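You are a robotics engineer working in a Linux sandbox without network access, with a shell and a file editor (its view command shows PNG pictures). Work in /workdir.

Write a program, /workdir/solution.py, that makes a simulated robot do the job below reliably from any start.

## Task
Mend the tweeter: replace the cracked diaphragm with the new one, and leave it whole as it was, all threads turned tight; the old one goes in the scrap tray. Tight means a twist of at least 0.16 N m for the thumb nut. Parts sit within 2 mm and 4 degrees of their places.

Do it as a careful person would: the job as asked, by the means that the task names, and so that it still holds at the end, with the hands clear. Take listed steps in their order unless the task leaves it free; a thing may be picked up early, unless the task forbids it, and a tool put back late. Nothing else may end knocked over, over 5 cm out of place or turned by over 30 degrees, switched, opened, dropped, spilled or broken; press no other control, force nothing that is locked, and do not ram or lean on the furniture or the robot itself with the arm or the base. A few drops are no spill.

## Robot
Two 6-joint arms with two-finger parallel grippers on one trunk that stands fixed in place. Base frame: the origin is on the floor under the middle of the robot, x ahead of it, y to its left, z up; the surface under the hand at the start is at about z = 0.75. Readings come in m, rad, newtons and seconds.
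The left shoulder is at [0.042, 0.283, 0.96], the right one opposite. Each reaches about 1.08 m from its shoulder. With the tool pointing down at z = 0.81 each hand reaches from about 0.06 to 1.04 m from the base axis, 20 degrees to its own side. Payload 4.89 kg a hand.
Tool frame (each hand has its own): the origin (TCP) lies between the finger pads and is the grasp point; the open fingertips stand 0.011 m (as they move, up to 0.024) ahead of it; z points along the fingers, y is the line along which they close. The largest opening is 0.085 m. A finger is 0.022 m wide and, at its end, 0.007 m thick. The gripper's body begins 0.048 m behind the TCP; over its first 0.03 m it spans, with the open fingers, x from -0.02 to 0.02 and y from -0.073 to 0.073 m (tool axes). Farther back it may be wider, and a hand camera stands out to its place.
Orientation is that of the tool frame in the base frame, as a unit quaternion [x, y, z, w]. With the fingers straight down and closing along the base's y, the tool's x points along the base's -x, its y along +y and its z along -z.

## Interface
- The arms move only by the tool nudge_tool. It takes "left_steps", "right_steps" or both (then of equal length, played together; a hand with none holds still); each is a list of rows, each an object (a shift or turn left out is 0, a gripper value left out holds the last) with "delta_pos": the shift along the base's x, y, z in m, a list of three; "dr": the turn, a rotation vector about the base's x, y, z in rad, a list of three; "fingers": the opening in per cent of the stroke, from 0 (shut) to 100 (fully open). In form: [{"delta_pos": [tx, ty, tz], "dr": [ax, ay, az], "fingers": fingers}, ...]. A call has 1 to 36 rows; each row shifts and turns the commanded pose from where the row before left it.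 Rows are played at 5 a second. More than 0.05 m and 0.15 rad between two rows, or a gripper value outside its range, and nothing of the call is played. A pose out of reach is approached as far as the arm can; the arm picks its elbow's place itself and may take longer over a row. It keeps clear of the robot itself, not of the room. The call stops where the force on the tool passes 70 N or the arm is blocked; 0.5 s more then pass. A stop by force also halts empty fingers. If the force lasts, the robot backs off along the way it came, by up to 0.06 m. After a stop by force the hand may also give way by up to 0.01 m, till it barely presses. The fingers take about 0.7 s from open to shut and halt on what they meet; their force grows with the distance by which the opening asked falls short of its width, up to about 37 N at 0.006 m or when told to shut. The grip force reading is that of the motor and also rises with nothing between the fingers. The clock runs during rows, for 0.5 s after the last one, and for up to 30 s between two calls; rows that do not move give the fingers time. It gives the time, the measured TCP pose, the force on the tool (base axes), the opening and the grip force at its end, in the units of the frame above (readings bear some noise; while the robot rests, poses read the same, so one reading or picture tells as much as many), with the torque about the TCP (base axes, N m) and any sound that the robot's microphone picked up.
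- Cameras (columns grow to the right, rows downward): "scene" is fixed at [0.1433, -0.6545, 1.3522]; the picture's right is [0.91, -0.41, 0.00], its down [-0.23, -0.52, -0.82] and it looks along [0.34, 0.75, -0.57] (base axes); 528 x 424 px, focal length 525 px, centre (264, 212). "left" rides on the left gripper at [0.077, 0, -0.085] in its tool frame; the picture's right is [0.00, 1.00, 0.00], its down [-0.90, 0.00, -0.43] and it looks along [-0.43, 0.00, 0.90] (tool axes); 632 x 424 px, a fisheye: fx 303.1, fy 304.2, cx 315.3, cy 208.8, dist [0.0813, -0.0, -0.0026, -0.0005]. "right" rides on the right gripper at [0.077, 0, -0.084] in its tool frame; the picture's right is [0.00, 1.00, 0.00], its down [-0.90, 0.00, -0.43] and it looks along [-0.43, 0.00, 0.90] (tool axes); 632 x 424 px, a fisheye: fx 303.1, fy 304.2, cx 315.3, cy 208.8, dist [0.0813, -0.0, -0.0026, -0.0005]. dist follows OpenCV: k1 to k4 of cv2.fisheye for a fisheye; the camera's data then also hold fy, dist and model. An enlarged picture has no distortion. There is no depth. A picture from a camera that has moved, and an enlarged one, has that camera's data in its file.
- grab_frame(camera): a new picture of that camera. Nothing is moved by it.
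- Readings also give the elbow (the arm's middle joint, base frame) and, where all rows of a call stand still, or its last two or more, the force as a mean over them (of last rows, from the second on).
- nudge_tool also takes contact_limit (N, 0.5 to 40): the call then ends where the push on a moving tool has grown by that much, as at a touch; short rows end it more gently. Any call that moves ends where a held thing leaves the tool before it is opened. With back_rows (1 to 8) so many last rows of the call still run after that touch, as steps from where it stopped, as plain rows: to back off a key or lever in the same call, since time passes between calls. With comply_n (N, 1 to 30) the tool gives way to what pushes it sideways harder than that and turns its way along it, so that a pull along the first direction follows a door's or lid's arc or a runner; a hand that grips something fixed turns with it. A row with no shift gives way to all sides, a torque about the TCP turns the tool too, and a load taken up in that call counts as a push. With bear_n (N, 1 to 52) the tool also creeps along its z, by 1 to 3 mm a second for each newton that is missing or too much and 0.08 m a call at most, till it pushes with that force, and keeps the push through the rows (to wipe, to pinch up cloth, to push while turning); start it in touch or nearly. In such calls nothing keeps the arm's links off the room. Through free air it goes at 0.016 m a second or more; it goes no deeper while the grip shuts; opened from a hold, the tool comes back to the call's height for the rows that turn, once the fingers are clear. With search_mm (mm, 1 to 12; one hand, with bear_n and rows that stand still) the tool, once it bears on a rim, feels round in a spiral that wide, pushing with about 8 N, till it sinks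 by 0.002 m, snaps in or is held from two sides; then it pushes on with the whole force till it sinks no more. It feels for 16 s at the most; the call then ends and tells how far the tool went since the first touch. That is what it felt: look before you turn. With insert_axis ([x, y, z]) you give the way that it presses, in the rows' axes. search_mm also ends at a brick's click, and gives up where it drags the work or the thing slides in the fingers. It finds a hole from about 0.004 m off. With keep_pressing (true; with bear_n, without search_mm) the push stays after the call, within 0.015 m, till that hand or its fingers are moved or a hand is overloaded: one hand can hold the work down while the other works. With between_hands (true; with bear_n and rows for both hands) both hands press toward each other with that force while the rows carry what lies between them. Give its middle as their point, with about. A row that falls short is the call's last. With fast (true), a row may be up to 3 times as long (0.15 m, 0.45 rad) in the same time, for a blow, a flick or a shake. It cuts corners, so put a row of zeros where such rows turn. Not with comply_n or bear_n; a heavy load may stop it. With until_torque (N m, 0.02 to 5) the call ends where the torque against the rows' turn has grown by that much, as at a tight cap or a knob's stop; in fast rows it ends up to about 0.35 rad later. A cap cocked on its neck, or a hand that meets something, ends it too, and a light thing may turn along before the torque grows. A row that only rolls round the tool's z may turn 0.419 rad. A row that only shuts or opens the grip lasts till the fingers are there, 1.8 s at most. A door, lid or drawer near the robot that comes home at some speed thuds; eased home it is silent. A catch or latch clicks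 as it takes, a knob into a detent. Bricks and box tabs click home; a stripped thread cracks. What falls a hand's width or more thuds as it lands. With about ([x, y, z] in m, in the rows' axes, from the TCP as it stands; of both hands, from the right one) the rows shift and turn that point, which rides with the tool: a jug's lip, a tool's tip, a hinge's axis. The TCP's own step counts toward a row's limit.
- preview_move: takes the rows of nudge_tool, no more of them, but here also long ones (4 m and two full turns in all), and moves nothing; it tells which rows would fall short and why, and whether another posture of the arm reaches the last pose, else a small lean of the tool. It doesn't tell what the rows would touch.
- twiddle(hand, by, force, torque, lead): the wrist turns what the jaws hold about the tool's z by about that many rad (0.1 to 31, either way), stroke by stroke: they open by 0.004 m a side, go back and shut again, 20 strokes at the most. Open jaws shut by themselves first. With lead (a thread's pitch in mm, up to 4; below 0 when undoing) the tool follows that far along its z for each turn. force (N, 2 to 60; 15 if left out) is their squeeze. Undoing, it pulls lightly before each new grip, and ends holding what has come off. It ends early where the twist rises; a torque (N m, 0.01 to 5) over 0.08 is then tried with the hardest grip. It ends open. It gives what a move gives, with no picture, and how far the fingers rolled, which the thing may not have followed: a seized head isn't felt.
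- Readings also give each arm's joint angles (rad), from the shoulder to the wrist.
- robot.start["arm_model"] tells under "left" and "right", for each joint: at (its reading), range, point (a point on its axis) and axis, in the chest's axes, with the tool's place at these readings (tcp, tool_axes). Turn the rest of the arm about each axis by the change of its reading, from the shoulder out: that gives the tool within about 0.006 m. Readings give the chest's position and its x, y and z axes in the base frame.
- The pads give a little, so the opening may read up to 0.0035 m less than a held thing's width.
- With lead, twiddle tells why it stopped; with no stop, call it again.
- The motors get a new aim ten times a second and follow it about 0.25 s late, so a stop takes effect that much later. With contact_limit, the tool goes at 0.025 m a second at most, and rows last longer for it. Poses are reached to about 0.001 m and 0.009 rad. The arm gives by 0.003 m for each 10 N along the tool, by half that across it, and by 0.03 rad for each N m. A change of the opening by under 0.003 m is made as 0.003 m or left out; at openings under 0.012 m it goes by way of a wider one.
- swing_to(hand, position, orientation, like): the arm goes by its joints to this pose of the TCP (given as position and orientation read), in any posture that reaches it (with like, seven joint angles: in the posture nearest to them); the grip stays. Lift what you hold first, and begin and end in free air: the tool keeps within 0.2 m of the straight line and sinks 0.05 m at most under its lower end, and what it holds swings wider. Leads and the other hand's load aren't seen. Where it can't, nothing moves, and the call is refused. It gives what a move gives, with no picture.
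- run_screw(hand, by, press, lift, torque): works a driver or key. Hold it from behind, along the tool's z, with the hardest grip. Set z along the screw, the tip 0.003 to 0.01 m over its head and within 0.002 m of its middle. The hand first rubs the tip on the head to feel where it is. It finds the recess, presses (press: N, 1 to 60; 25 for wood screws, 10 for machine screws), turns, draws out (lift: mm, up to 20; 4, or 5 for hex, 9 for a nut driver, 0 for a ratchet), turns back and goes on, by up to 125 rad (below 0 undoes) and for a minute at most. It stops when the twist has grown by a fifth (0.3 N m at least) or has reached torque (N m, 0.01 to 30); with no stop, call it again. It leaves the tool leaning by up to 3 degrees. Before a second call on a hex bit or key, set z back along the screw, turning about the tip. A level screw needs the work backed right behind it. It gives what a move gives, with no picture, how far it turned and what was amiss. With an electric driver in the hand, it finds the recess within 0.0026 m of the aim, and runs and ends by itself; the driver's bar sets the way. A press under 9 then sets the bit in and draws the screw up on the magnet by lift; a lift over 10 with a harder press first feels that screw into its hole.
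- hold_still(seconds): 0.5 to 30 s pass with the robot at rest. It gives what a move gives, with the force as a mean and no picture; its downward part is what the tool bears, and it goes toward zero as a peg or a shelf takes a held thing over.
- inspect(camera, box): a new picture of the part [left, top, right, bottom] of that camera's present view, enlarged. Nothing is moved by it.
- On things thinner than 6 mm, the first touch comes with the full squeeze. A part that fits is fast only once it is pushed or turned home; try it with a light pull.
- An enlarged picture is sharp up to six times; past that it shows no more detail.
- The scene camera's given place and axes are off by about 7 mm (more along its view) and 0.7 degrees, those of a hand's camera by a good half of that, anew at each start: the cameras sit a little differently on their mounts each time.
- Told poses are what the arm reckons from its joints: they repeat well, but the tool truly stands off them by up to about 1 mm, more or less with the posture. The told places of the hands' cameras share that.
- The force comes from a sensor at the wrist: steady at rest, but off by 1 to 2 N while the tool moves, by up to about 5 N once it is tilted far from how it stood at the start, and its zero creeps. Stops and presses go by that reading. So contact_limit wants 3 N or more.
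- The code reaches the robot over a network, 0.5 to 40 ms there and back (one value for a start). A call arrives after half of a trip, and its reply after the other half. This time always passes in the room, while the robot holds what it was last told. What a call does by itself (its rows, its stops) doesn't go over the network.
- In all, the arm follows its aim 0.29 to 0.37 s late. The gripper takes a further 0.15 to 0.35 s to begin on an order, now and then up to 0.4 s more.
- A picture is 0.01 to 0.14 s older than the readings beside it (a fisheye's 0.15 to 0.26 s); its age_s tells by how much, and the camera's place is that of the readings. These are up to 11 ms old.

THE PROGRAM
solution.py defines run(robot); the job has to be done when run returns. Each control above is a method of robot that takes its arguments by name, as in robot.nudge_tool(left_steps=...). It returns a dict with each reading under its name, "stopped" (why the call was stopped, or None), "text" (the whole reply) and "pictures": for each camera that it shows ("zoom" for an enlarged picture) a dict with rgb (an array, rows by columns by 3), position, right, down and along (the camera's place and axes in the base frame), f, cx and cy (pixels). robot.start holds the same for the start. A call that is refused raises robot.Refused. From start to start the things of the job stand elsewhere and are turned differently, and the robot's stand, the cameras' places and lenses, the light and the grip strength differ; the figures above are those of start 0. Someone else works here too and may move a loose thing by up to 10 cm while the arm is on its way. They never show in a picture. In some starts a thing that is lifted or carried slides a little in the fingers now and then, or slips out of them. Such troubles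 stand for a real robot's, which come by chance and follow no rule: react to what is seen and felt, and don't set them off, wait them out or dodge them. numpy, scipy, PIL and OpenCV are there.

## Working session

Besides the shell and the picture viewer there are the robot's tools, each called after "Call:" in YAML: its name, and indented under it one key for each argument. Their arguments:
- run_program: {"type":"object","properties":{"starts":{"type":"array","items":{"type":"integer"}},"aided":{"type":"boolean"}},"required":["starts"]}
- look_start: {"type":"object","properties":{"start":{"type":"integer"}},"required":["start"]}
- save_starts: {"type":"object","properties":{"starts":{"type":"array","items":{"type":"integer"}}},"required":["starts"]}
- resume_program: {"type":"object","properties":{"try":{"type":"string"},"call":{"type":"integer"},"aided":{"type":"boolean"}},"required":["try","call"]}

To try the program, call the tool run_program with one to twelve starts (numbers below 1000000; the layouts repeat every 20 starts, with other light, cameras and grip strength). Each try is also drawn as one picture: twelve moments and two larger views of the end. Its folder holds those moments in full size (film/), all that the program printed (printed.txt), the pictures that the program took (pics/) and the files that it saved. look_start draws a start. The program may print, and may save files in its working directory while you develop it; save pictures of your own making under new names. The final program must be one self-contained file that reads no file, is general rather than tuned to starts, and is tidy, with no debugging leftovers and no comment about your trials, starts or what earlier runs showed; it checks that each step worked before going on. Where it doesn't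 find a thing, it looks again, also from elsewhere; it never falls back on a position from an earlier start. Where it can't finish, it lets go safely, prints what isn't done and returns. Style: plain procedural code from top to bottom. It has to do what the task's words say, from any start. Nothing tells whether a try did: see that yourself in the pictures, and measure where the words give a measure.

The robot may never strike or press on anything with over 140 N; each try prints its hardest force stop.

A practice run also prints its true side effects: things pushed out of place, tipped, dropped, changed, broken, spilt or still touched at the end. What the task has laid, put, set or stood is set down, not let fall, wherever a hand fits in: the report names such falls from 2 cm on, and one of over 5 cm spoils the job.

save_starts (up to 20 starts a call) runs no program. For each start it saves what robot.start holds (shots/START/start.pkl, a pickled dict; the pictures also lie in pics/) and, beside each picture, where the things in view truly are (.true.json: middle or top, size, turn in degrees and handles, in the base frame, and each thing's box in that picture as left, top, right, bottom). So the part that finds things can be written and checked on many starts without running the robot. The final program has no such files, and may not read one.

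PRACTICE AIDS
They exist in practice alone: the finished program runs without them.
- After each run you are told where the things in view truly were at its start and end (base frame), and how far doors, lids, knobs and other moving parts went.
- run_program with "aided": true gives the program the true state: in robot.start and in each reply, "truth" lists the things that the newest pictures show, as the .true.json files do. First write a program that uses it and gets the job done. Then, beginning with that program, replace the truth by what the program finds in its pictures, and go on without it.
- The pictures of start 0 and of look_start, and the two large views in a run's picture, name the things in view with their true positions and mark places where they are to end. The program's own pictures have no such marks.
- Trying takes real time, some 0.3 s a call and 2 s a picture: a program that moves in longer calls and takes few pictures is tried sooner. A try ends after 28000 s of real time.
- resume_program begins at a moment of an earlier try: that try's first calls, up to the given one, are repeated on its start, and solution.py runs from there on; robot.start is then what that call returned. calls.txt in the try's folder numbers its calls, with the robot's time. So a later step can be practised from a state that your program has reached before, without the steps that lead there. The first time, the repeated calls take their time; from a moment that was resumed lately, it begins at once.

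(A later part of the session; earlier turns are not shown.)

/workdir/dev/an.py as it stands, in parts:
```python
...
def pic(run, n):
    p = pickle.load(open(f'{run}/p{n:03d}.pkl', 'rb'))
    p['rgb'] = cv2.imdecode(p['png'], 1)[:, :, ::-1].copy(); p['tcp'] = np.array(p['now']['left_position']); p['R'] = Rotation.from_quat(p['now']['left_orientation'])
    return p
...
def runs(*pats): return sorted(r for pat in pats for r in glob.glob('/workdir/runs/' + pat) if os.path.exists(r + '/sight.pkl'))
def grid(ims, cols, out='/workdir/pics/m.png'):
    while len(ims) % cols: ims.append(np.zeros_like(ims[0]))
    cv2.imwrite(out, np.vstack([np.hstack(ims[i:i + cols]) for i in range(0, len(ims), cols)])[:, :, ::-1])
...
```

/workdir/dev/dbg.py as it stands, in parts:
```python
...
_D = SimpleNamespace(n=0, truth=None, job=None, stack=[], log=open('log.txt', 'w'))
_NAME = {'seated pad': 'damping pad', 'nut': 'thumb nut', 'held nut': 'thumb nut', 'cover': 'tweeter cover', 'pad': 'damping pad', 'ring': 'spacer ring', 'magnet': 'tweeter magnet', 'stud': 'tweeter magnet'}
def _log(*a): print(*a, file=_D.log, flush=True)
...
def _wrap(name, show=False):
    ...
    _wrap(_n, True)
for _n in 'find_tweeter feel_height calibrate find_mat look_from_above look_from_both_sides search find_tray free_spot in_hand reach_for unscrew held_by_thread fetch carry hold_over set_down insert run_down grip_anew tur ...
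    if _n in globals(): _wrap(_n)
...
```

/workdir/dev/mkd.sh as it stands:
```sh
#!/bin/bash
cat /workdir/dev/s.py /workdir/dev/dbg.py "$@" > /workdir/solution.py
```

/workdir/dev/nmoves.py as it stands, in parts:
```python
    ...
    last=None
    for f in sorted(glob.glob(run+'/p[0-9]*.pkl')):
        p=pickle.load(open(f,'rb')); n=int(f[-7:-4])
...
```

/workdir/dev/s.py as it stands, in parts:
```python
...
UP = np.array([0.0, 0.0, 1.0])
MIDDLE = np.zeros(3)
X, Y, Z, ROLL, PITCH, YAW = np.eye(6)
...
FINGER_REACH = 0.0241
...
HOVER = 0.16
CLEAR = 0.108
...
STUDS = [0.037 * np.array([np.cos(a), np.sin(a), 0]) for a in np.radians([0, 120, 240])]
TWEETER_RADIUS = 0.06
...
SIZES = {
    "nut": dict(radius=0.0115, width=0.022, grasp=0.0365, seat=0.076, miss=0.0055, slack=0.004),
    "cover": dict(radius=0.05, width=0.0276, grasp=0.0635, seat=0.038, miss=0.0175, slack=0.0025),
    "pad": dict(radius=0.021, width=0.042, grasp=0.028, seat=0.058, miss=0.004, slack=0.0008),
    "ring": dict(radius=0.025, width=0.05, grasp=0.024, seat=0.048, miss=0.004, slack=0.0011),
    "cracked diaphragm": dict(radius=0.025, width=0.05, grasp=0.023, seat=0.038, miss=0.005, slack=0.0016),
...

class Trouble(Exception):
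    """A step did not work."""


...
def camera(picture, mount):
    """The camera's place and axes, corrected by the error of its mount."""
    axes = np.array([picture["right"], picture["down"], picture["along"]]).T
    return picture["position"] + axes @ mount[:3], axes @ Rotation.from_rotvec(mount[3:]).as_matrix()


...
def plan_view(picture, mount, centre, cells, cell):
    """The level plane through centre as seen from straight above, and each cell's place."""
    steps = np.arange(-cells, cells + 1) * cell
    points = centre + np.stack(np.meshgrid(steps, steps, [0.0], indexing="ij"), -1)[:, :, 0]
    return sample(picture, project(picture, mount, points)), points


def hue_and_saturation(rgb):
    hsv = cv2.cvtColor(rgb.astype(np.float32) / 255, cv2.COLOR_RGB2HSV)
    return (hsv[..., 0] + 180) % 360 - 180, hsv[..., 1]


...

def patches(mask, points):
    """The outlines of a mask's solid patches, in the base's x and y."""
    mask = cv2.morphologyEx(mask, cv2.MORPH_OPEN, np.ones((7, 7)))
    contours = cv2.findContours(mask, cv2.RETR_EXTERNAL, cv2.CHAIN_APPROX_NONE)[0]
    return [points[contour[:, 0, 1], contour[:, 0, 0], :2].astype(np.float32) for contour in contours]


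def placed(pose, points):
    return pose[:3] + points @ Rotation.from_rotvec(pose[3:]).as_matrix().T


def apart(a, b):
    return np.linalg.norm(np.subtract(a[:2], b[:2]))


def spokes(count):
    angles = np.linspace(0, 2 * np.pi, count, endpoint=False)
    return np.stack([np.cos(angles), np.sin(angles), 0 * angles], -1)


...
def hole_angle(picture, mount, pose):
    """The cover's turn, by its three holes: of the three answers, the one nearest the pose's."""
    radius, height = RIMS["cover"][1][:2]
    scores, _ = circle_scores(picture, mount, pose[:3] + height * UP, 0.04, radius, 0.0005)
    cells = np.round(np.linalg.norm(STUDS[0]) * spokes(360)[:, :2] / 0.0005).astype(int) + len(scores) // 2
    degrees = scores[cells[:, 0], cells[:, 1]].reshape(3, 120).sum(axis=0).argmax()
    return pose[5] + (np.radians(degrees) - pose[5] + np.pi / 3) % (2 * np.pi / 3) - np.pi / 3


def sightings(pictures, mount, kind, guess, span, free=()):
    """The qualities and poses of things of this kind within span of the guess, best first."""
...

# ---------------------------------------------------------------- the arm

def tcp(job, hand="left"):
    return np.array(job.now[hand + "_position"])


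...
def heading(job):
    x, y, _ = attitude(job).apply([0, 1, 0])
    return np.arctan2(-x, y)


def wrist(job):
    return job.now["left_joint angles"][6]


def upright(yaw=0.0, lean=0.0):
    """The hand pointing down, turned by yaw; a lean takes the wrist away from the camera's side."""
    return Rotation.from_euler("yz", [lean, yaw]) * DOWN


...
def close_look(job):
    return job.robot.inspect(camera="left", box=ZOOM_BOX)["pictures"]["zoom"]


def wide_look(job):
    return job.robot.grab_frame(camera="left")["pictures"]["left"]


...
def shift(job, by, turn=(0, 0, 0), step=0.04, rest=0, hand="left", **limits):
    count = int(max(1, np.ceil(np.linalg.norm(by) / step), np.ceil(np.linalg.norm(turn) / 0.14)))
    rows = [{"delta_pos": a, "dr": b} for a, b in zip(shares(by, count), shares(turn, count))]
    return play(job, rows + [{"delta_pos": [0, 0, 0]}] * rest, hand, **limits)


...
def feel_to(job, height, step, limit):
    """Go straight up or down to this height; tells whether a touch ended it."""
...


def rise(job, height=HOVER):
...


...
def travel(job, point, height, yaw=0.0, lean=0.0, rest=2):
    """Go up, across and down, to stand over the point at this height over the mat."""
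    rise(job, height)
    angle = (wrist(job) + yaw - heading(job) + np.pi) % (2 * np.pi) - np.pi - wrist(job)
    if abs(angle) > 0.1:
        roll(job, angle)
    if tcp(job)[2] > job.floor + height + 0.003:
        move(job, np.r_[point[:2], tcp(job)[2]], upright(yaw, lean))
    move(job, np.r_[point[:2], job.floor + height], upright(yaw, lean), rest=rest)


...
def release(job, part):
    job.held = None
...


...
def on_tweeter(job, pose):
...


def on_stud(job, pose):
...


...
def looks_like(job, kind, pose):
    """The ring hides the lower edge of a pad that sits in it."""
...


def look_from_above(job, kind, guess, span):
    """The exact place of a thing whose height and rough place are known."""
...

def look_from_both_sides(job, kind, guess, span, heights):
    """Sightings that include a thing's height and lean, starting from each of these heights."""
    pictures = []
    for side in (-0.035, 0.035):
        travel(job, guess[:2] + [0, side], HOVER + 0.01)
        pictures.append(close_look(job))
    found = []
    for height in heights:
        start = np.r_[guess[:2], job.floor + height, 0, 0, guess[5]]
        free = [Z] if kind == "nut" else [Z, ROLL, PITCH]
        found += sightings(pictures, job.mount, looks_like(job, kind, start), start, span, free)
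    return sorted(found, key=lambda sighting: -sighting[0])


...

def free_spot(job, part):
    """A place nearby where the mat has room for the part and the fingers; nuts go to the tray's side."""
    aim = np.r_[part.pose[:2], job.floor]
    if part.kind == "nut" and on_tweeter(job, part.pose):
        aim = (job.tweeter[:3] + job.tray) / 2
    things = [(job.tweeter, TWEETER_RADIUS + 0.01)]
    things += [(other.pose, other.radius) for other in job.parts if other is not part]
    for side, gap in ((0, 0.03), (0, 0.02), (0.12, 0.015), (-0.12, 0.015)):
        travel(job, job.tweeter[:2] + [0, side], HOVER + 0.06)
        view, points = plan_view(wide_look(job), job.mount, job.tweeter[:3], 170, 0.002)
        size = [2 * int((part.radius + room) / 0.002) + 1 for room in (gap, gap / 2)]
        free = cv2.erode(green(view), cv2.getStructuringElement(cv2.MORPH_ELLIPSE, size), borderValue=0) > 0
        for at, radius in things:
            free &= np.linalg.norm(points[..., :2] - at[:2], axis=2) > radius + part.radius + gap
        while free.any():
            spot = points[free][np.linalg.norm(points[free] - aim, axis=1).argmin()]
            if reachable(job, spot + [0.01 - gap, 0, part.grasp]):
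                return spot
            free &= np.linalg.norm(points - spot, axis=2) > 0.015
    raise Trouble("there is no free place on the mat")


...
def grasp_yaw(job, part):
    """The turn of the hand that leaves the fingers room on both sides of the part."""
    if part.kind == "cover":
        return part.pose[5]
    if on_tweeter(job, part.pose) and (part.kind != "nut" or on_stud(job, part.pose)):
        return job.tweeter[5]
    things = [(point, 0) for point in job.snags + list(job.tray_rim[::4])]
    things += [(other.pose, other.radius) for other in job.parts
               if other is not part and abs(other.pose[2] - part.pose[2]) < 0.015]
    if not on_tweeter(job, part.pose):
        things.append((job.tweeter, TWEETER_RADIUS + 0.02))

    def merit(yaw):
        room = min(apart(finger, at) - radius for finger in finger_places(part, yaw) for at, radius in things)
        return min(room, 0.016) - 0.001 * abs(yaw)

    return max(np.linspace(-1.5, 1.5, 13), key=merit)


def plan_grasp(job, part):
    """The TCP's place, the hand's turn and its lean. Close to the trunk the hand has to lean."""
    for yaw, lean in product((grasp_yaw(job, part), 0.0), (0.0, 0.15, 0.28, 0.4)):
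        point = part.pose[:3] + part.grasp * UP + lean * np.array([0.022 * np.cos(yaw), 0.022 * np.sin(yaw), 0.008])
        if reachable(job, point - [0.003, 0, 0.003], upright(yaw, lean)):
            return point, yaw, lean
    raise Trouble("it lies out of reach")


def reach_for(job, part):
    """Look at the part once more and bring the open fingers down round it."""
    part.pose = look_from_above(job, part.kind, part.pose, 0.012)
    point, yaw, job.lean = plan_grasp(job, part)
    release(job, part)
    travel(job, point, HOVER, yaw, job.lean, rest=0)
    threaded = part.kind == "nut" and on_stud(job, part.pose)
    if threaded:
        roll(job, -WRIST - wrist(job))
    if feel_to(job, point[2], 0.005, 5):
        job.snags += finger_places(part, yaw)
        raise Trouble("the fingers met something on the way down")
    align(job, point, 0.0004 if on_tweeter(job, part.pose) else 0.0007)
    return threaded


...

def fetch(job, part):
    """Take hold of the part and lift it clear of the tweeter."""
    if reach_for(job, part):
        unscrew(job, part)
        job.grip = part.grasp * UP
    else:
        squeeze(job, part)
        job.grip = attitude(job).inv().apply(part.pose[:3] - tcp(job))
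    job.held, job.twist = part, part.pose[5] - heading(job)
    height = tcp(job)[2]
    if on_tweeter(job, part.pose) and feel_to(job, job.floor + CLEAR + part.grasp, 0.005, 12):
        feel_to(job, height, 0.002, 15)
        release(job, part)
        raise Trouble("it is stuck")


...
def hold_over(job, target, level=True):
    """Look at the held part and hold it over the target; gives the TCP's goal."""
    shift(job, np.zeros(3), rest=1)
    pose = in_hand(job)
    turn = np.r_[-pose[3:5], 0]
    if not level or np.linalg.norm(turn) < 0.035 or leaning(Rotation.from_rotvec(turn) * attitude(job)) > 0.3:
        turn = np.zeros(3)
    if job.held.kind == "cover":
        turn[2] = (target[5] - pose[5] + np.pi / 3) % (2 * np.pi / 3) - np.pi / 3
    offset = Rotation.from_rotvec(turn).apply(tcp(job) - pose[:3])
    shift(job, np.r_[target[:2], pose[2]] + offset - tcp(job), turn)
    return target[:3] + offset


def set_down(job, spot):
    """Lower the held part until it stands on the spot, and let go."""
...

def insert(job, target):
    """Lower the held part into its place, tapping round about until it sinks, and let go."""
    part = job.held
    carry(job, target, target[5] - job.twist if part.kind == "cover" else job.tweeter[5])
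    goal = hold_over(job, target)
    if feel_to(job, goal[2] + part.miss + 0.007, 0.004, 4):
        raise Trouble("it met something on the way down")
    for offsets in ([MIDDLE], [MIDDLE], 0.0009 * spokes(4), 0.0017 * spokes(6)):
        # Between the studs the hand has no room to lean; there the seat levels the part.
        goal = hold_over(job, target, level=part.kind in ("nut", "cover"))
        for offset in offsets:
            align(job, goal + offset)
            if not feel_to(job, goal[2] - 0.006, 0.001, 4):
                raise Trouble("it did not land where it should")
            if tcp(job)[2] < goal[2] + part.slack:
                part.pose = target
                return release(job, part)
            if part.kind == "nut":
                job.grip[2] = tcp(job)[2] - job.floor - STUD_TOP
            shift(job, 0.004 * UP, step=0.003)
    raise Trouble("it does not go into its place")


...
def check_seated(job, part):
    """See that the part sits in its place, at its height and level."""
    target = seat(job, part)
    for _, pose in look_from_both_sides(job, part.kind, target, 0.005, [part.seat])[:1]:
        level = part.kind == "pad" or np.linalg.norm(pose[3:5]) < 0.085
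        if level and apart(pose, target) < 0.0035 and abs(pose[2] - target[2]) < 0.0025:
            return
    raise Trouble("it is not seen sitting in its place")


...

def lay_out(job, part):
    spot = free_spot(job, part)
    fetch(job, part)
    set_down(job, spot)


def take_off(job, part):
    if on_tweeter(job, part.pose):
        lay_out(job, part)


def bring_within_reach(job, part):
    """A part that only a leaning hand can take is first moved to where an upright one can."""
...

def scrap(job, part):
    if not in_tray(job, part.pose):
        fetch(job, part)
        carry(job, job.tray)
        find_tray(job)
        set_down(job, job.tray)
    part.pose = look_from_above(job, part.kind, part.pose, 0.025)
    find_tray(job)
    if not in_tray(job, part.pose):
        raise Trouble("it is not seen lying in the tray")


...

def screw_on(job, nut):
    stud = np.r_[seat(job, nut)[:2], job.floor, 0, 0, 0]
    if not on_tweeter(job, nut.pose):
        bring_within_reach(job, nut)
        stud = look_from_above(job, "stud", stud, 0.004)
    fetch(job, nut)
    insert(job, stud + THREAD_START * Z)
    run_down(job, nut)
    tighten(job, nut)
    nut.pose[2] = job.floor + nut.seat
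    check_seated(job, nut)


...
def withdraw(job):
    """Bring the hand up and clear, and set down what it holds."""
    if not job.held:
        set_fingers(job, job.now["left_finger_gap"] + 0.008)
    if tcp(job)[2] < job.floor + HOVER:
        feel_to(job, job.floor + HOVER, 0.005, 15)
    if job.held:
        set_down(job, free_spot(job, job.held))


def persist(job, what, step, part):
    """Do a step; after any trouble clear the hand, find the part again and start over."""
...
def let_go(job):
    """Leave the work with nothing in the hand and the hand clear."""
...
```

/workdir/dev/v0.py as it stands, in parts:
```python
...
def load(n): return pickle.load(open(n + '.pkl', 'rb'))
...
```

View /workdir/runs/023_start68/film.png

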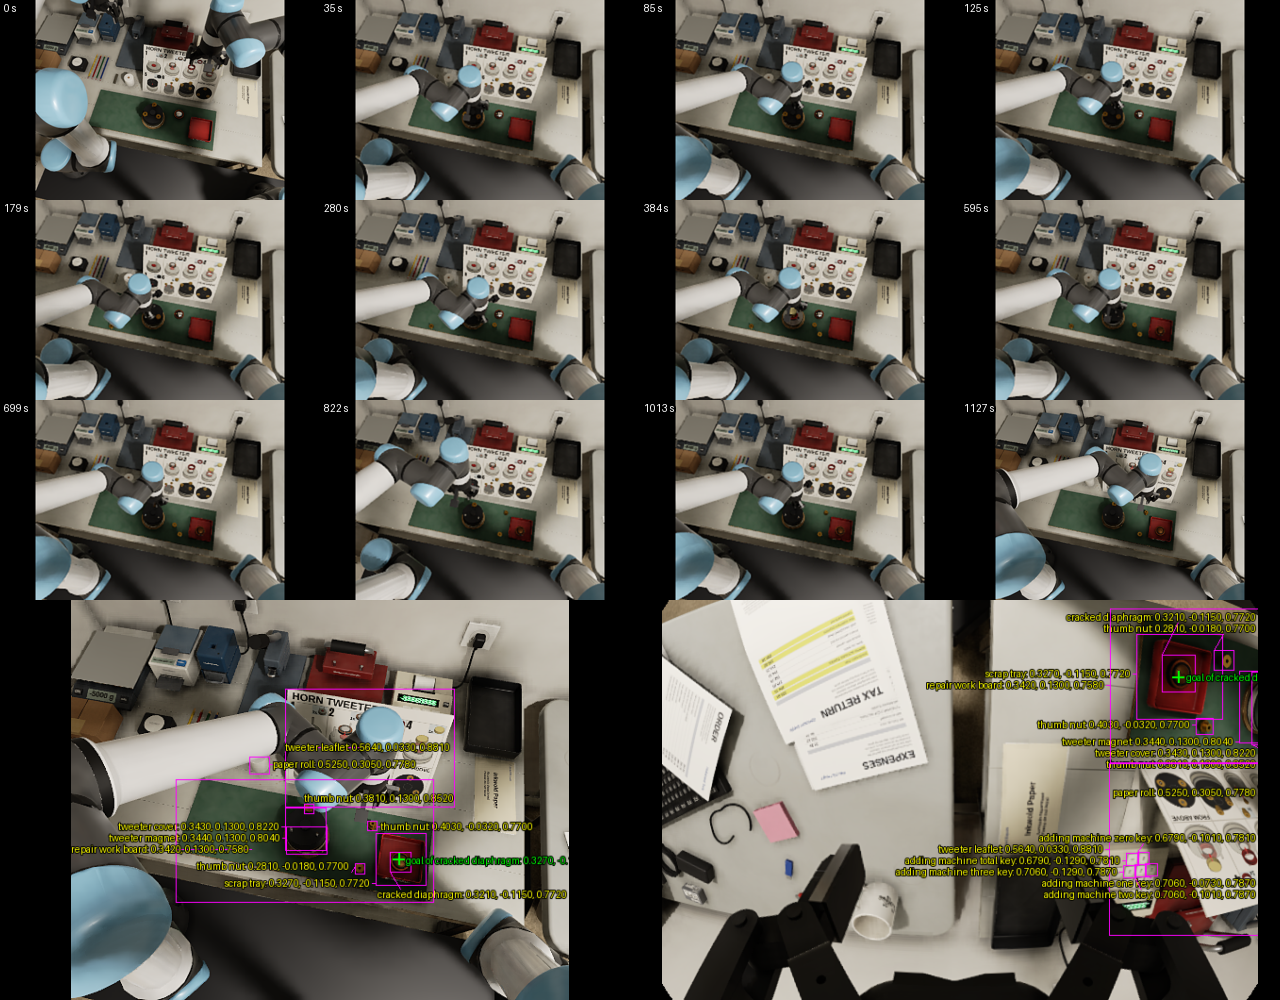

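```bash
cd /workdir && python3 - <<'E'
s=open('dev/s.py').read()
def rep(a,b,n=1):
    global s
    assert s.count(a)==n,(a,s.count(a))
    s=s.replace(a,b)
def between(a,b,new):
    global s
    i=s.index(a); j=s.index(b,i)
    s=s[:i]+new+s[j:]
rep('''

class Trouble(Exception):''','''# A nut's head and shank: radius, and where each begins and ends along its axis, from its middle.
NUT_SHAPE = [(0.0112, (0.0005, 0.0105)), (0.007, (-0.0105, 0.0005))]
NUT_MIDDLE = 0.0105


class Trouble(Exception):''')
rep('''def patches(mask, points):''','''def brass(view):
    hue, saturation = hue_and_saturation(cv2.GaussianBlur(view, (0, 0), 1))
    return ((hue > 22) & (hue < 60) & (saturation > 0.55)).astype(np.uint8)


def patches(mask, points):''')
rep('''def spokes(count):''','''def wrapped(angle, period=2 * np.pi):
    return (angle + period / 2) % period - period / 2


def axis(pose):
    return Rotation.from_rotvec(pose[3:]).apply(UP)


def fallen(pose):
    return axis(pose)[2] < 0.3


def bearing(pose):
    """The turn of the hand at which a fallen nut's head points to the camera's side."""
    x, y, _ = axis(pose)
    return np.arctan2(-y, -x)


def spokes(count):''')
rep('''    return pose[5] + (np.radians(degrees) - pose[5] + np.pi / 3) % (2 * np.pi / 3) - np.pi / 3''','''    return pose[5] + wrapped(np.radians(degrees) - pose[5], 2 * np.pi / 3)''')
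rep('''    angle = (wrist(job) + yaw - heading(job) + np.pi) % (2 * np.pi) - np.pi - wrist(job)''','''    angle = wrapped(wrist(job) + yaw - heading(job)) - wrist(job)''')
rep('''(target[5] - pose[5] + np.pi / 3) % (2 * np.pi / 3) - np.pi / 3''','''wrapped(target[5] - pose[5], 2 * np.pi / 3)''')
rep('''# ---------------------------------------------------------------- the arm
''','''def nut_silhouette(eye, pose, cells, cell):
    """The cells that a nut with its middle at this pose hides, in a plan view through that middle."""
    silhouette = np.zeros((2 * cells + 1, 2 * cells + 1), np.uint8)
    for radius, ends in NUT_SHAPE:
        rays = placed(pose, np.vstack([radius * spokes(24) + end * UP for end in ends])) - eye
        corners = (eye + rays * (pose[2] - eye[2]) / rays[:, 2:] - pose[:3]) / cell + cells
        cv2.fillConvexPoly(silhouette, cv2.convexHull(corners[:, 1::-1].round().astype(np.int32)), 1)
    return silhouette


def nut_lie(pictures, mount, guess):
    """The quality and pose of what best fits the brass there: a nut upright, on its head or on its side."""
    middle, cells, span, cell = guess[:3] + NUT_MIDDLE * UP, 40, 30, 0.0005
    views = [plan_view(picture, mount, middle, cells + span, cell) for picture in pictures]
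    masks = [brass(view) for view, _ in views]
    eyes = [camera(picture, mount)[0] for picture in pictures]
    points = views[0][1][cells:-cells, cells:-cells].reshape(-1, 3)
    found = []
    for turn in [0 * UP, np.pi * X[:3], *np.pi / 2 * spokes(36)]:
        scores = np.mean([cv2.matchTemplate(mask, nut_silhouette(eye, np.r_[middle, turn], cells, cell), cv2.TM_CCOEFF_NORMED)
                          for mask, eye in zip(masks, eyes)], axis=0)
        found.append((scores.max(), np.r_[points[scores.argmax(), :2], guess[2], turn]))
    return max(found, key=lambda sighting: sighting[0])


# ---------------------------------------------------------------- the arm
''')
between('def look_from_both_sides(','def free_spot(','''def look_from_both_sides(job, kind, guess, span):
    """Sightings that include a thing's height and lean; with a wide span, at any height on the tweeter."""
    pictures = []
    for side in (-0.035, 0.035):
        travel(job, guess[:2] + [0, side], HOVER + 0.01)
        pictures.append(close_look(job))
    if kind == "nut":
        quality, pose = nut_lie(pictures, job.mount, guess)
        if quality > 0.78 and fallen(pose):
            return [(quality, pose)]
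    found = []
    for height in np.arange(guess[2], job.floor + 0.092, 0.0095) if span > 0.03 else [guess[2]]:
        start = np.r_[guess[:2], height, 0, 0, guess[5]]
        free = [Z] if kind == "nut" else [Z, ROLL, PITCH]
        found += sightings(pictures, job.mount, looks_like(job, kind, start), start, span, free)
    return sorted(found, key=lambda sighting: -sighting[0])


def plausible(job, part, pose):
    """Whether the part can be there: on the tweeter or about the mat, and not in another's place."""
    lowest = part.seat - 0.003 if on_tweeter(job, pose) else -0.013
    claimed = any(apart(other.pose, pose) < 0.012 and (other.kind == part.kind or abs(other.pose[2] - pose[2]) < 0.006)
                  for other in job.parts if other is not part and other.pose is not None)
    return pose[2] > job.floor + lowest and not claimed and cv2.pointPolygonTest(job.mat, pose[:2].tolist(), True) > -0.03


def likely_places(job, part):
    """Where a wide look shows something like the part. A nut may have fallen over, on the cover too."""
    picture, below = wide_look(job), np.r_[tcp(job)[:2], job.floor, 0, 0, 0]
    places = [pose for _, pose in sightings([picture], job.mount, part.kind, below, 0.35)]
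    for height in (0, part.seat) if part.kind == "nut" else ():
        view, points = plan_view(picture, job.mount, below[:3] + (height + NUT_MIDDLE) * UP, 350, 0.001)
        for patch in patches(brass(view), points):
            pose = np.r_[patch.mean(axis=0), job.floor + height, 0, 0, 0]
            if (0.0002 < cv2.contourArea(patch) < 0.001 and on_tweeter(job, pose) == bool(height)
                    and all(apart(pose, other) > 0.012 for other in places)):
                places.append(pose)
    return [pose for pose in places if plausible(job, part, pose)]


def search(job, part):
    """Find a part that may be anywhere on the tweeter or on the mat."""
    last = job.tweeter[:3] if part.pose is None else part.pose
    for vantage, height in [(last, HOVER + 0.05)] + [(job.tweeter[:2] + [0, y], 0.27) for y in (0.12, -0.12, 0)]:
        travel(job, vantage, height)
        places = [(pose, 0.015) for pose in sorted(likely_places(job, part), key=lambda pose: apart(pose, last))]
        places.insert(0 if on_tweeter(job, last) else len(places), (job.tweeter + part.seat * Z, 0.05))
        for place, span in places:
            for quality, pose in look_from_both_sides(job, part.kind, place, span):
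                if quality > 0.5 and plausible(job, part, pose):
                    flat = abs(pose[2] - job.floor) < 0.002 and not fallen(pose)
                    part.pose = np.r_[pose[:2], job.floor, 0, 0, pose[5]] if flat else pose
                    return
    raise Trouble(f"the {part.kind} was not found")


''')
between('def free_spot(','    things = [(job.tweeter, TWEETER_RADIUS + 0.01)]','''def free_spot(job, part, aim):
    """The place nearest the aim where the mat has room for the part and the fingers."""
''')
rep('''np.linalg.norm(points[free] - aim, axis=1)''','''np.linalg.norm(points[free][:, :2] - aim[:2], axis=1)''')
rep('''target, 0.005, [part.seat])[:1]:''','''target, 0.005)[:1]:''')
rep('''    if not on_tweeter(job, part.pose):
        things.append((job.tweeter, TWEETER_RADIUS + 0.02))
''','''    if on_tweeter(job, part.pose):
        things += [(job.tweeter, 0.014)] + [(placed(job.tweeter, at), 0.004) for at in STUDS]
    else:
        things.append((job.tweeter, TWEETER_RADIUS + 0.02))
''')
rep('''    if on_tweeter(job, part.pose) and (part.kind != "nut" or on_stud(job, part.pose)):''','''    if on_tweeter(job, part.pose) and (part.kind != "nut" or on_stud(job, part.pose)):''')
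rep('''    return max(np.linspace(-1.5, 1.5, 13), key=merit)
''','''    if abs(axis(part.pose)[2]) < 0.3:
        return max(wrapped(bearing(part.pose) + np.array([0, np.pi / 2]), np.pi), key=merit)
    return max(np.linspace(-1.5, 1.5, 13), key=merit)
''')
rep('''    for yaw, lean in product((grasp_yaw(job, part), 0.0), (0.0, 0.15, 0.28, 0.4)):
        point = part.pose[:3] + part.grasp * UP +''','''    height = FINGER_REACH + 0.002 if fallen(part.pose) else part.grasp
    for yaw, lean in product((grasp_yaw(job, part), 0.0), (0.0, 0.15, 0.28, 0.4)):
        point = part.pose[:3] + height * UP +''')
rep('''def reach_for(job, part):
    """Look at the part once more and bring the open fingers down round it."""
    part.pose = look_from_above(job, part.kind, part.pose, 0.012)
    point, yaw, job.lean = plan_grasp(job, part)
''','''def reach_for(job, part, grasp=None):
    """Look at the part once more and bring the open fingers down round it."""
    if not fallen(part.pose):
        part.pose = look_from_above(job, part.kind, part.pose, 0.012)
    point, yaw, job.lean = grasp or plan_grasp(job, part)
''')
rep('''def fetch(job, part):
    """Take hold of the part and lift it clear of the tweeter."""
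    if reach_for(job, part):''','''def fetch(job, part, grasp=None):
    """Take hold of the part and lift it clear of the tweeter."""
    if reach_for(job, part, grasp):''')
rep('''def insert(job, target):''','''def feel_down(job, spot, yaw, lean):
    """Set the held part down by touch alone, however it hangs in the fingers."""
    part = job.held
    travel(job, spot - upright(yaw, lean).apply(job.grip), CLEAR + part.grasp, yaw, lean, rest=0)
    if not feel_to(job, spot[2] + part.grasp + 0.02, 0.005, 4) and not feel_to(job, spot[2] + 0.01, 0.001, 3):
        raise Trouble("the mat was not felt")
    part.pose = np.r_[spot, 0, 0, 0]
    release(job, part)
    travel(job, spot, HOVER, yaw, rest=0)


def stand_up(job, nut):
    """Tip a fallen nut upright, by quarter turns, at the mat's empty end where the hand has room to lean."""
    away = (job.tweeter[:2] - job.tray[:2]) / apart(job.tweeter, job.tray)
    yaw = np.arctan2(away[1], away[0])
    spot = free_spot(job, nut, job.tweeter[:2] + 0.2 * away)
    for _ in range(6):
        turn = wrapped(yaw - bearing(nut.pose)) if axis(nut.pose)[2] > -0.5 else 0.0
        if apart(nut.pose, spot) < 0.03 and abs(turn) < 0.4:
            point = nut.pose[:3] + 0.007 * UP + upright(yaw - turn, -0.35).apply([0.004, 0, -FINGER_REACH])
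            fetch(job, nut, (point, yaw - turn, -0.35))
            feel_down(job, spot, yaw, 1.15)
        else:
            fetch(job, nut)
            feel_down(job, spot, np.clip(wrapped(heading(job) + turn), -2.2, 2.2), job.lean)
        search(job, nut)
        if not fallen(nut.pose):
            return
    raise Trouble("it does not stand up")


def insert(job, target):''')
between('def lay_out(','def scrap(','''def lay_out(job, part, aim):
    spot = free_spot(job, part, aim)
    fetch(job, part)
    set_down(job, spot)


def take_off(job, part):
    """Lay the part on the mat; the nuts go to the tray's side, to leave room for the others."""
    if fallen(part.pose):
        stand_up(job, part)
    if on_tweeter(job, part.pose):
        lay_out(job, part, (job.tweeter[:3] + job.tray) / 2 if part.kind == "nut" else job.tweeter)


def bring_within_reach(job, part):
    """A part that only a leaning hand can take is first moved to where an upright one can."""
    _, _, lean = plan_grasp(job, part)
    if lean:
        lay_out(job, part, part.pose)


''')
rep('''def screw_on(job, nut):
''','''def screw_on(job, nut):
    if fallen(nut.pose):
        stand_up(job, nut)
''')
rep('''        set_down(job, free_spot(job, job.held))''','''        feel_down(job, free_spot(job, job.held, job.held.pose), 0.0, max(0.0, job.lean))''')
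open('dev/s.py','w').write(s)
E
sed -i 's/ release let_go/ release let_go likely_places feel_down stand_up/' dev/dbg.py
cd dev && python3 - <<'E'
from an import *
import s
# brass colours and blob detection in all stored wide pictures
miss=0;tot=0;areas=[];errs=[];extra=[]
for run in runs('016*','019*','020*','023*'):
    for f in sorted(glob.glob(run+'/p[0-9]*.pkl')):
        q=pickle.load(open(f,'rb'))
        if q.get('model')!='fisheye' or not np.any(q['mount']): continue
        n=int(f[-7:-4]); p=pic(run,n)
        ts=[t for t in p['truth'] or [] if t['name']=='thumb nut' and t['centre'][2]<0.776]
        if not ts: continue
        view,pts=s.plan_view(p,p['mount'],np.r_[p['tcp'][:2],p['floor']+0.0105],350,0.001)
        P=[(x.mean(0),cv2.contourArea(x)) for x in s.patches(s.brass(view),pts)]
        P=[x for x in P if 2e-4<x[1]<1e-3]
        for t in ts:
            if np.linalg.norm(t['centre'][:2]-p['tcp'][:2])>0.2: continue
            tot+=1
            d=[np.linalg.norm(c-t['centre'][:2]) for c,a in P]
            if d and min(d)<0.012: areas.append(P[np.argmin(d)][1]); errs.append(min(d))
            else: miss+=1; extra.append((run[-11:],n,(t['centre'][:2]-p['tcp'][:2]).round(2).tolist(),t['tilt']))
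print(tot,miss,np.percentile(areas,[0,5,50,95,100])*1e4,np.percentile(errs,[50,95,100])*1e3); print(extra[:30])
E
```

```text
783 62 [2.   3.75 4.93 6.04 6.76] [3.62 6.32 8.62]
[('020_start42', 23, [-0.04, -0.08], 90), ('020_start42', 27, [-0.04, -0.08], 90), ('020_start42', 30, [-0.04, -0.08], 90), ('020_start42', 33, [-0.04, -0.08], 90), ('020_start42', 34, [-0.04, -0.08], 90), ('020_start42', 38, [-0.04, -0.08], 90), ('020_start42', 40, [-0.04, -0.08], 90), ('020_start42', 45, [-0.04, -0.08], 90), ('020_start42', 50, [-0.04, -0.08], 90), ('020_start42', 51, [-0.04, -0.08], 90), ('020_start42', 53, [-0.04, -0.08], 90), ('020_start42', 54, [-0.04, -0.08], 90), ('020_start42', 57, [-0.04, -0.08], 90), ('020_start43', 14, [0.01, -0.11], 90), ('020_start43', 22, [0.01, -0.11], 90), ('020_start43', 23, [0.01, -0.11], 90), ('020_start43', 26, [0.01, -0.11], 90), ('020_start43', 29, [0.01, -0.11], 90), ('020_start43', 29, [-0.05, -0.13], 90), ('020_start44', 38, [-0.02, -0.11], 0), ('020_start44', 38, [-0.06, -0.08], 0), ('020_start44', 38, [-0.04, -0.1], 0), ('020_start44', 39, [-0.02, -0.11], 0), ('020_start44', 39, [-0.06, -0.08], 0), ('020_start44', 39, [-0.04, -0.1], 0), ('020_start45', 40, [-0.06, -0.12], 90), ('020_start45', 41, [-0.06, -0.12], 90), ('020_start45', 43, [-0.06, -0.12], 90), ('020_start45', 44, [-0.06, -0.12], 90), ('020_start45', 46, [-0.06, -0.12], 90)]
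```

```bash
cd /workdir/dev && python3 - <<'E'
from an import *
import s
ims=[]
for run,n in (('020_start42',23),('020_start43',29),('020_start44',38),('020_start45',40),('023_start68',72),('020_start57',34)):
    p=pic('/workdir/runs/'+run,n)
    view,pts=s.plan_view(p,p['mount'],np.r_[p['tcp'][:2]+[0,-0.06],p['floor']+0.0105],105,0.001)
    m=s.brass(view)
    a=cv2.resize(view.astype(np.uint8),None,fx=2,fy=2); b=a.copy(); b[cv2.resize(m,None,fx=2,fy=2)>0]=(255,0,255)
    ims+= [a,b]
grid(ims,4)
E
```

```text
(no output)
```

View /workdir/pics/m.png

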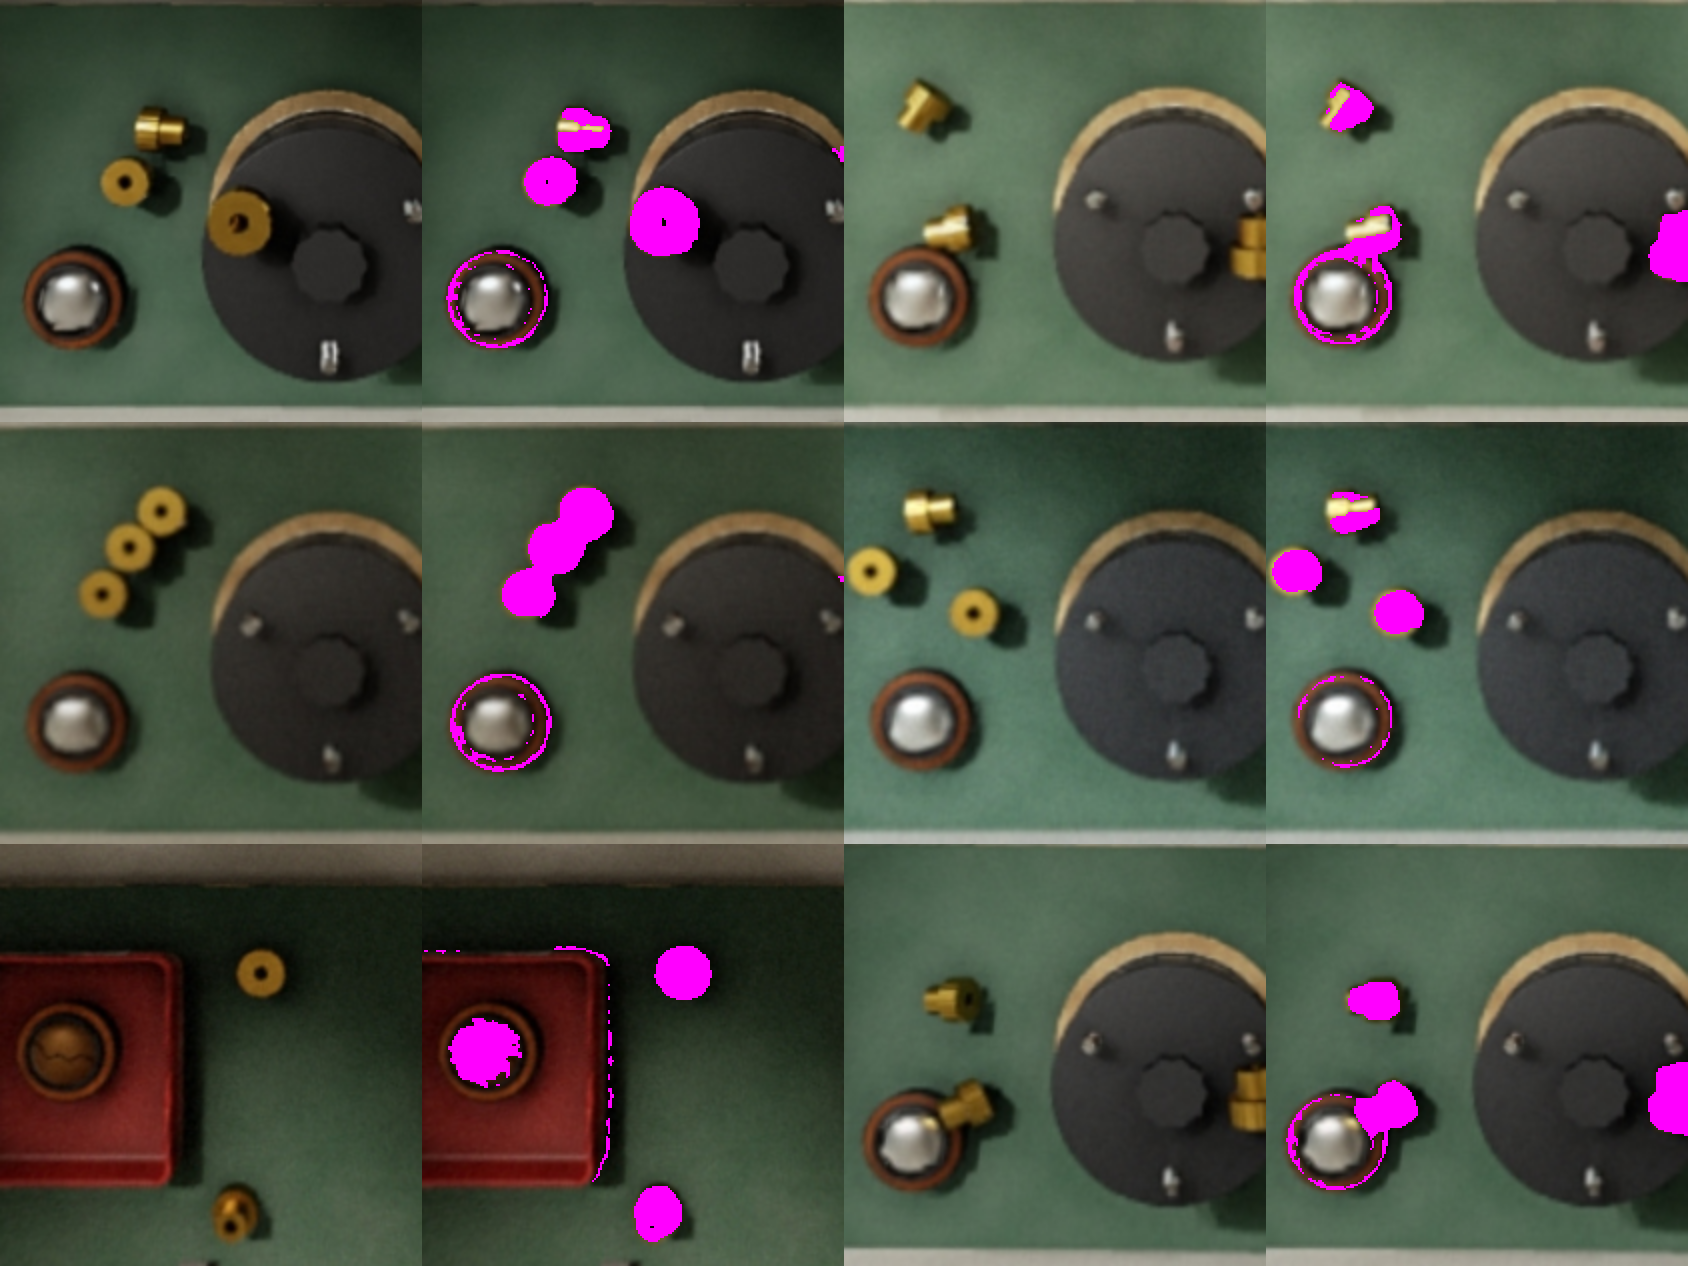

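```bash
cd /workdir && python3 - <<'E'
s=open('dev/s.py').read()
a=s.index('def brass(view):'); b=s.index('def patches(')
s=s[:a]+'''def brass(view):
    view = cv2.GaussianBlur(view, (0, 0), 0.7)
    hue, saturation = hue_and_saturation(view)
    glint = (hue > 41) & (saturation > 0.2) & (view[..., 0] > 160)
    mask = (hue > 22) & (hue < 66) & ((saturation > 0.55) | glint)
    return cv2.morphologyEx(mask.astype(np.uint8), cv2.MORPH_CLOSE, np.ones((3, 3)))


'''+s[b:]
open('dev/s.py','w').write(s)
E
cd dev && python3 - <<'E'
from an import *
import s
miss=0;tot=0;areas=[];errs=[];extra=[];nf=0
for run in runs('016*','019*','020*','023*'):
    for f in sorted(glob.glob(run+'/p[0-9]*.pkl')):
        q=pickle.load(open(f,'rb'))
        if q.get('model')!='fisheye' or not np.any(q['mount']): continue
        n=int(f[-7:-4]); p=pic(run,n)
        ts=[t for t in p['truth'] or [] if t['name']=='thumb nut' and t['centre'][2]<0.776 and t['tilt']>30]
        if not ts: continue
        view,pts=s.plan_view(p,p['mount'],np.r_[p['tcp'][:2],p['floor']+0.0105],350,0.001)
        P=[(x.mean(0),cv2.contourArea(x)) for x in s.patches(s.brass(view),pts)]
        P=[x for x in P if 2e-4<x[1]<1e-3]
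        for t in ts:
            if np.linalg.norm(t['centre'][:2]-p['tcp'][:2])>0.2: continue
            tot+=1
            d=[np.linalg.norm(c-t['centre'][:2]) for c,a in P]
            if d and min(d)<0.012: areas.append(P[np.argmin(d)][1]); errs.append(min(d))
            else: miss+=1; extra.append((run[-11:],n,(t['centre'][:2]-p['tcp'][:2]).round(2).tolist(),t['tilt']))
print(tot,miss,np.percentile(areas,[0,5,50,95,100])*1e4,np.percentile(errs,[50,95,100])*1e3); print(extra[:30])
r='/workdir/runs/023_start68'
import time
for a,g in ((73,(0.399,-0.029)),(78,(0.399,-0.029)),(111,(0.311,-0.112)),(75,(0.379,0.13))):
    ps=[pic(r,a),pic(r,a+1)]; t0=time.time()
    q,pose=s.nut_lie(ps,ps[0]['mount'],np.r_[g,0.7597+(0.076 if a==75 else 0),0,0,0]); print(a,round(float(q),2),pose*1e3,time.time()-t0)
E
cat > /workdir/dev/x5.py <<'E'

# ---- knock a nut over at random places, and stand it up again
_nut_lie = nut_lie
def nut_lie(pictures, mount, guess):
    q, pose = _nut_lie(pictures, mount, guess)
    ts = [t for t in _D.truth or [] if t['name'] == 'thumb nut']
    t = min(ts, key=lambda t: apart(t['centre'], guess)) if ts else {}
    _log(f"   LIE pic {pictures[0]['n']} q={q:.2f}", pose[:3], 'tilt', round(np.degrees(np.arccos(axis(pose)[2]))), 'bearing', round(np.degrees(bearing(pose))), '| truth', t.get('centre'), t.get('tilt'), t.get('yaw'))
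    return q, pose
def _knock(job, nut):
    rng = job.rng
    aim = job.tweeter[:2] + [rng.uniform(-0.08, 0.08), rng.uniform(-0.19, -0.08)]
    spot = free_spot(job, nut, aim)
    fetch(job, nut)
    travel(job, spot, CLEAR + nut.grasp, 0, 0)
    lean = rng.uniform(-0.3, 0.3)
    shift(job, (job.floor + 0.065 - tcp(job)[2]) * UP, [rng.choice([-1, 1]) * 0.0, lean, 0])
    yaw = rng.uniform(-np.pi, np.pi)
    release(job, nut); nut.pose = np.r_[spot, 0, 0, 0]
    # push it over with a finger
    rise(job)
def _topple(job, nut):
    rng = job.rng
    away = np.array([0.0, 1.0])
    spot = free_spot(job, nut, job.tweeter[:2] + [rng.uniform(-0.02, 0.03), rng.uniform(0.14, 0.24)])
    fetch(job, nut)
    yaw = rng.uniform(1.2, 1.9)
    travel(job, spot, CLEAR + nut.grasp, yaw, rng.uniform(0.7, 1.0))
    shift(job, (job.floor + rng.uniform(0.04, 0.075) - tcp(job)[2]) * UP)
    release(job, nut); nut.pose = np.r_[spot, 0, 0, 0]
    travel(job, spot, HOVER, yaw)
    search(job, nut)
    if fallen(nut.pose) and rng.random() < 0.75:
        spot = free_spot(job, nut, job.tweeter[:2] + [rng.uniform(-0.08, 0.05), rng.uniform(-0.19, -0.08)])
        fetch(job, nut)
        feel_down(job, spot, rng.uniform(-1.5, 1.5), 0.0)
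        search(job, nut)
def _test(job, nut):
    if fallen(nut.pose): stand_up(job, nut)
_wrap('_topple', True); _wrap('_test', True)
def _run(robot):
    nuts = [SimpleNamespace(kind="nut", at=at, pose=None, **SIZES["nut"]) for at in STUDS]
    others = [SimpleNamespace(kind=kind, at=MIDDLE, pose=None, **SIZES[kind]) for kind in ("cover", "pad", "ring", "cracked diaphragm", "new diaphragm")]
    job = SimpleNamespace(robot=robot, now=robot.start, mount=np.zeros(6), floor=0.76, parts=nuts + others, held=None, snags=[])
    job.rng = np.random.default_rng(int(robot.start['pictures']['scene']['rgb'].sum()) % 100000)
    try:
        persist(job, 'ready', get_ready, others[-1])
        persist(job, 'off', take_off, nuts[1])
        for k in range(4):
            try: _topple(job, nuts[1])
            except Trouble as e:
                print('topple', e); withdraw(job); search(job, nuts[1])
            t0, a = job.now['t'], axis(nuts[1].pose)[2]
            persist(job, 'test', _test, nuts[1])
            print(k, 'axis z', round(a), 'took', round(job.now['t'] - t0))
        persist(job, 'on', screw_on, nuts[1])
    except Trouble as e:
        print('FAILED', e); let_go(job)
E
cd /workdir; bash dev/mkd.sh dev/x5.py
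```

```text
123 0 [2.22 2.37 4.36 5.48 6.67] [1.68 8.45 9.2 ]
[]
73 0.95 [ 404.    -31.5   759.7  3141.59    0.      0.  ] 0.08404135704040527
78 0.96 [ 404.5   -31.5   759.7  3141.59    0.      0.  ] 0.0805666446685791
111 0.76 [ 320.  -116.5  759.7    0.     0.     0. ] 0.08142662048339844
75 0.48 [ 383.5   130.5   835.7  3141.59    0.      0.  ] 0.08585000038146973
```

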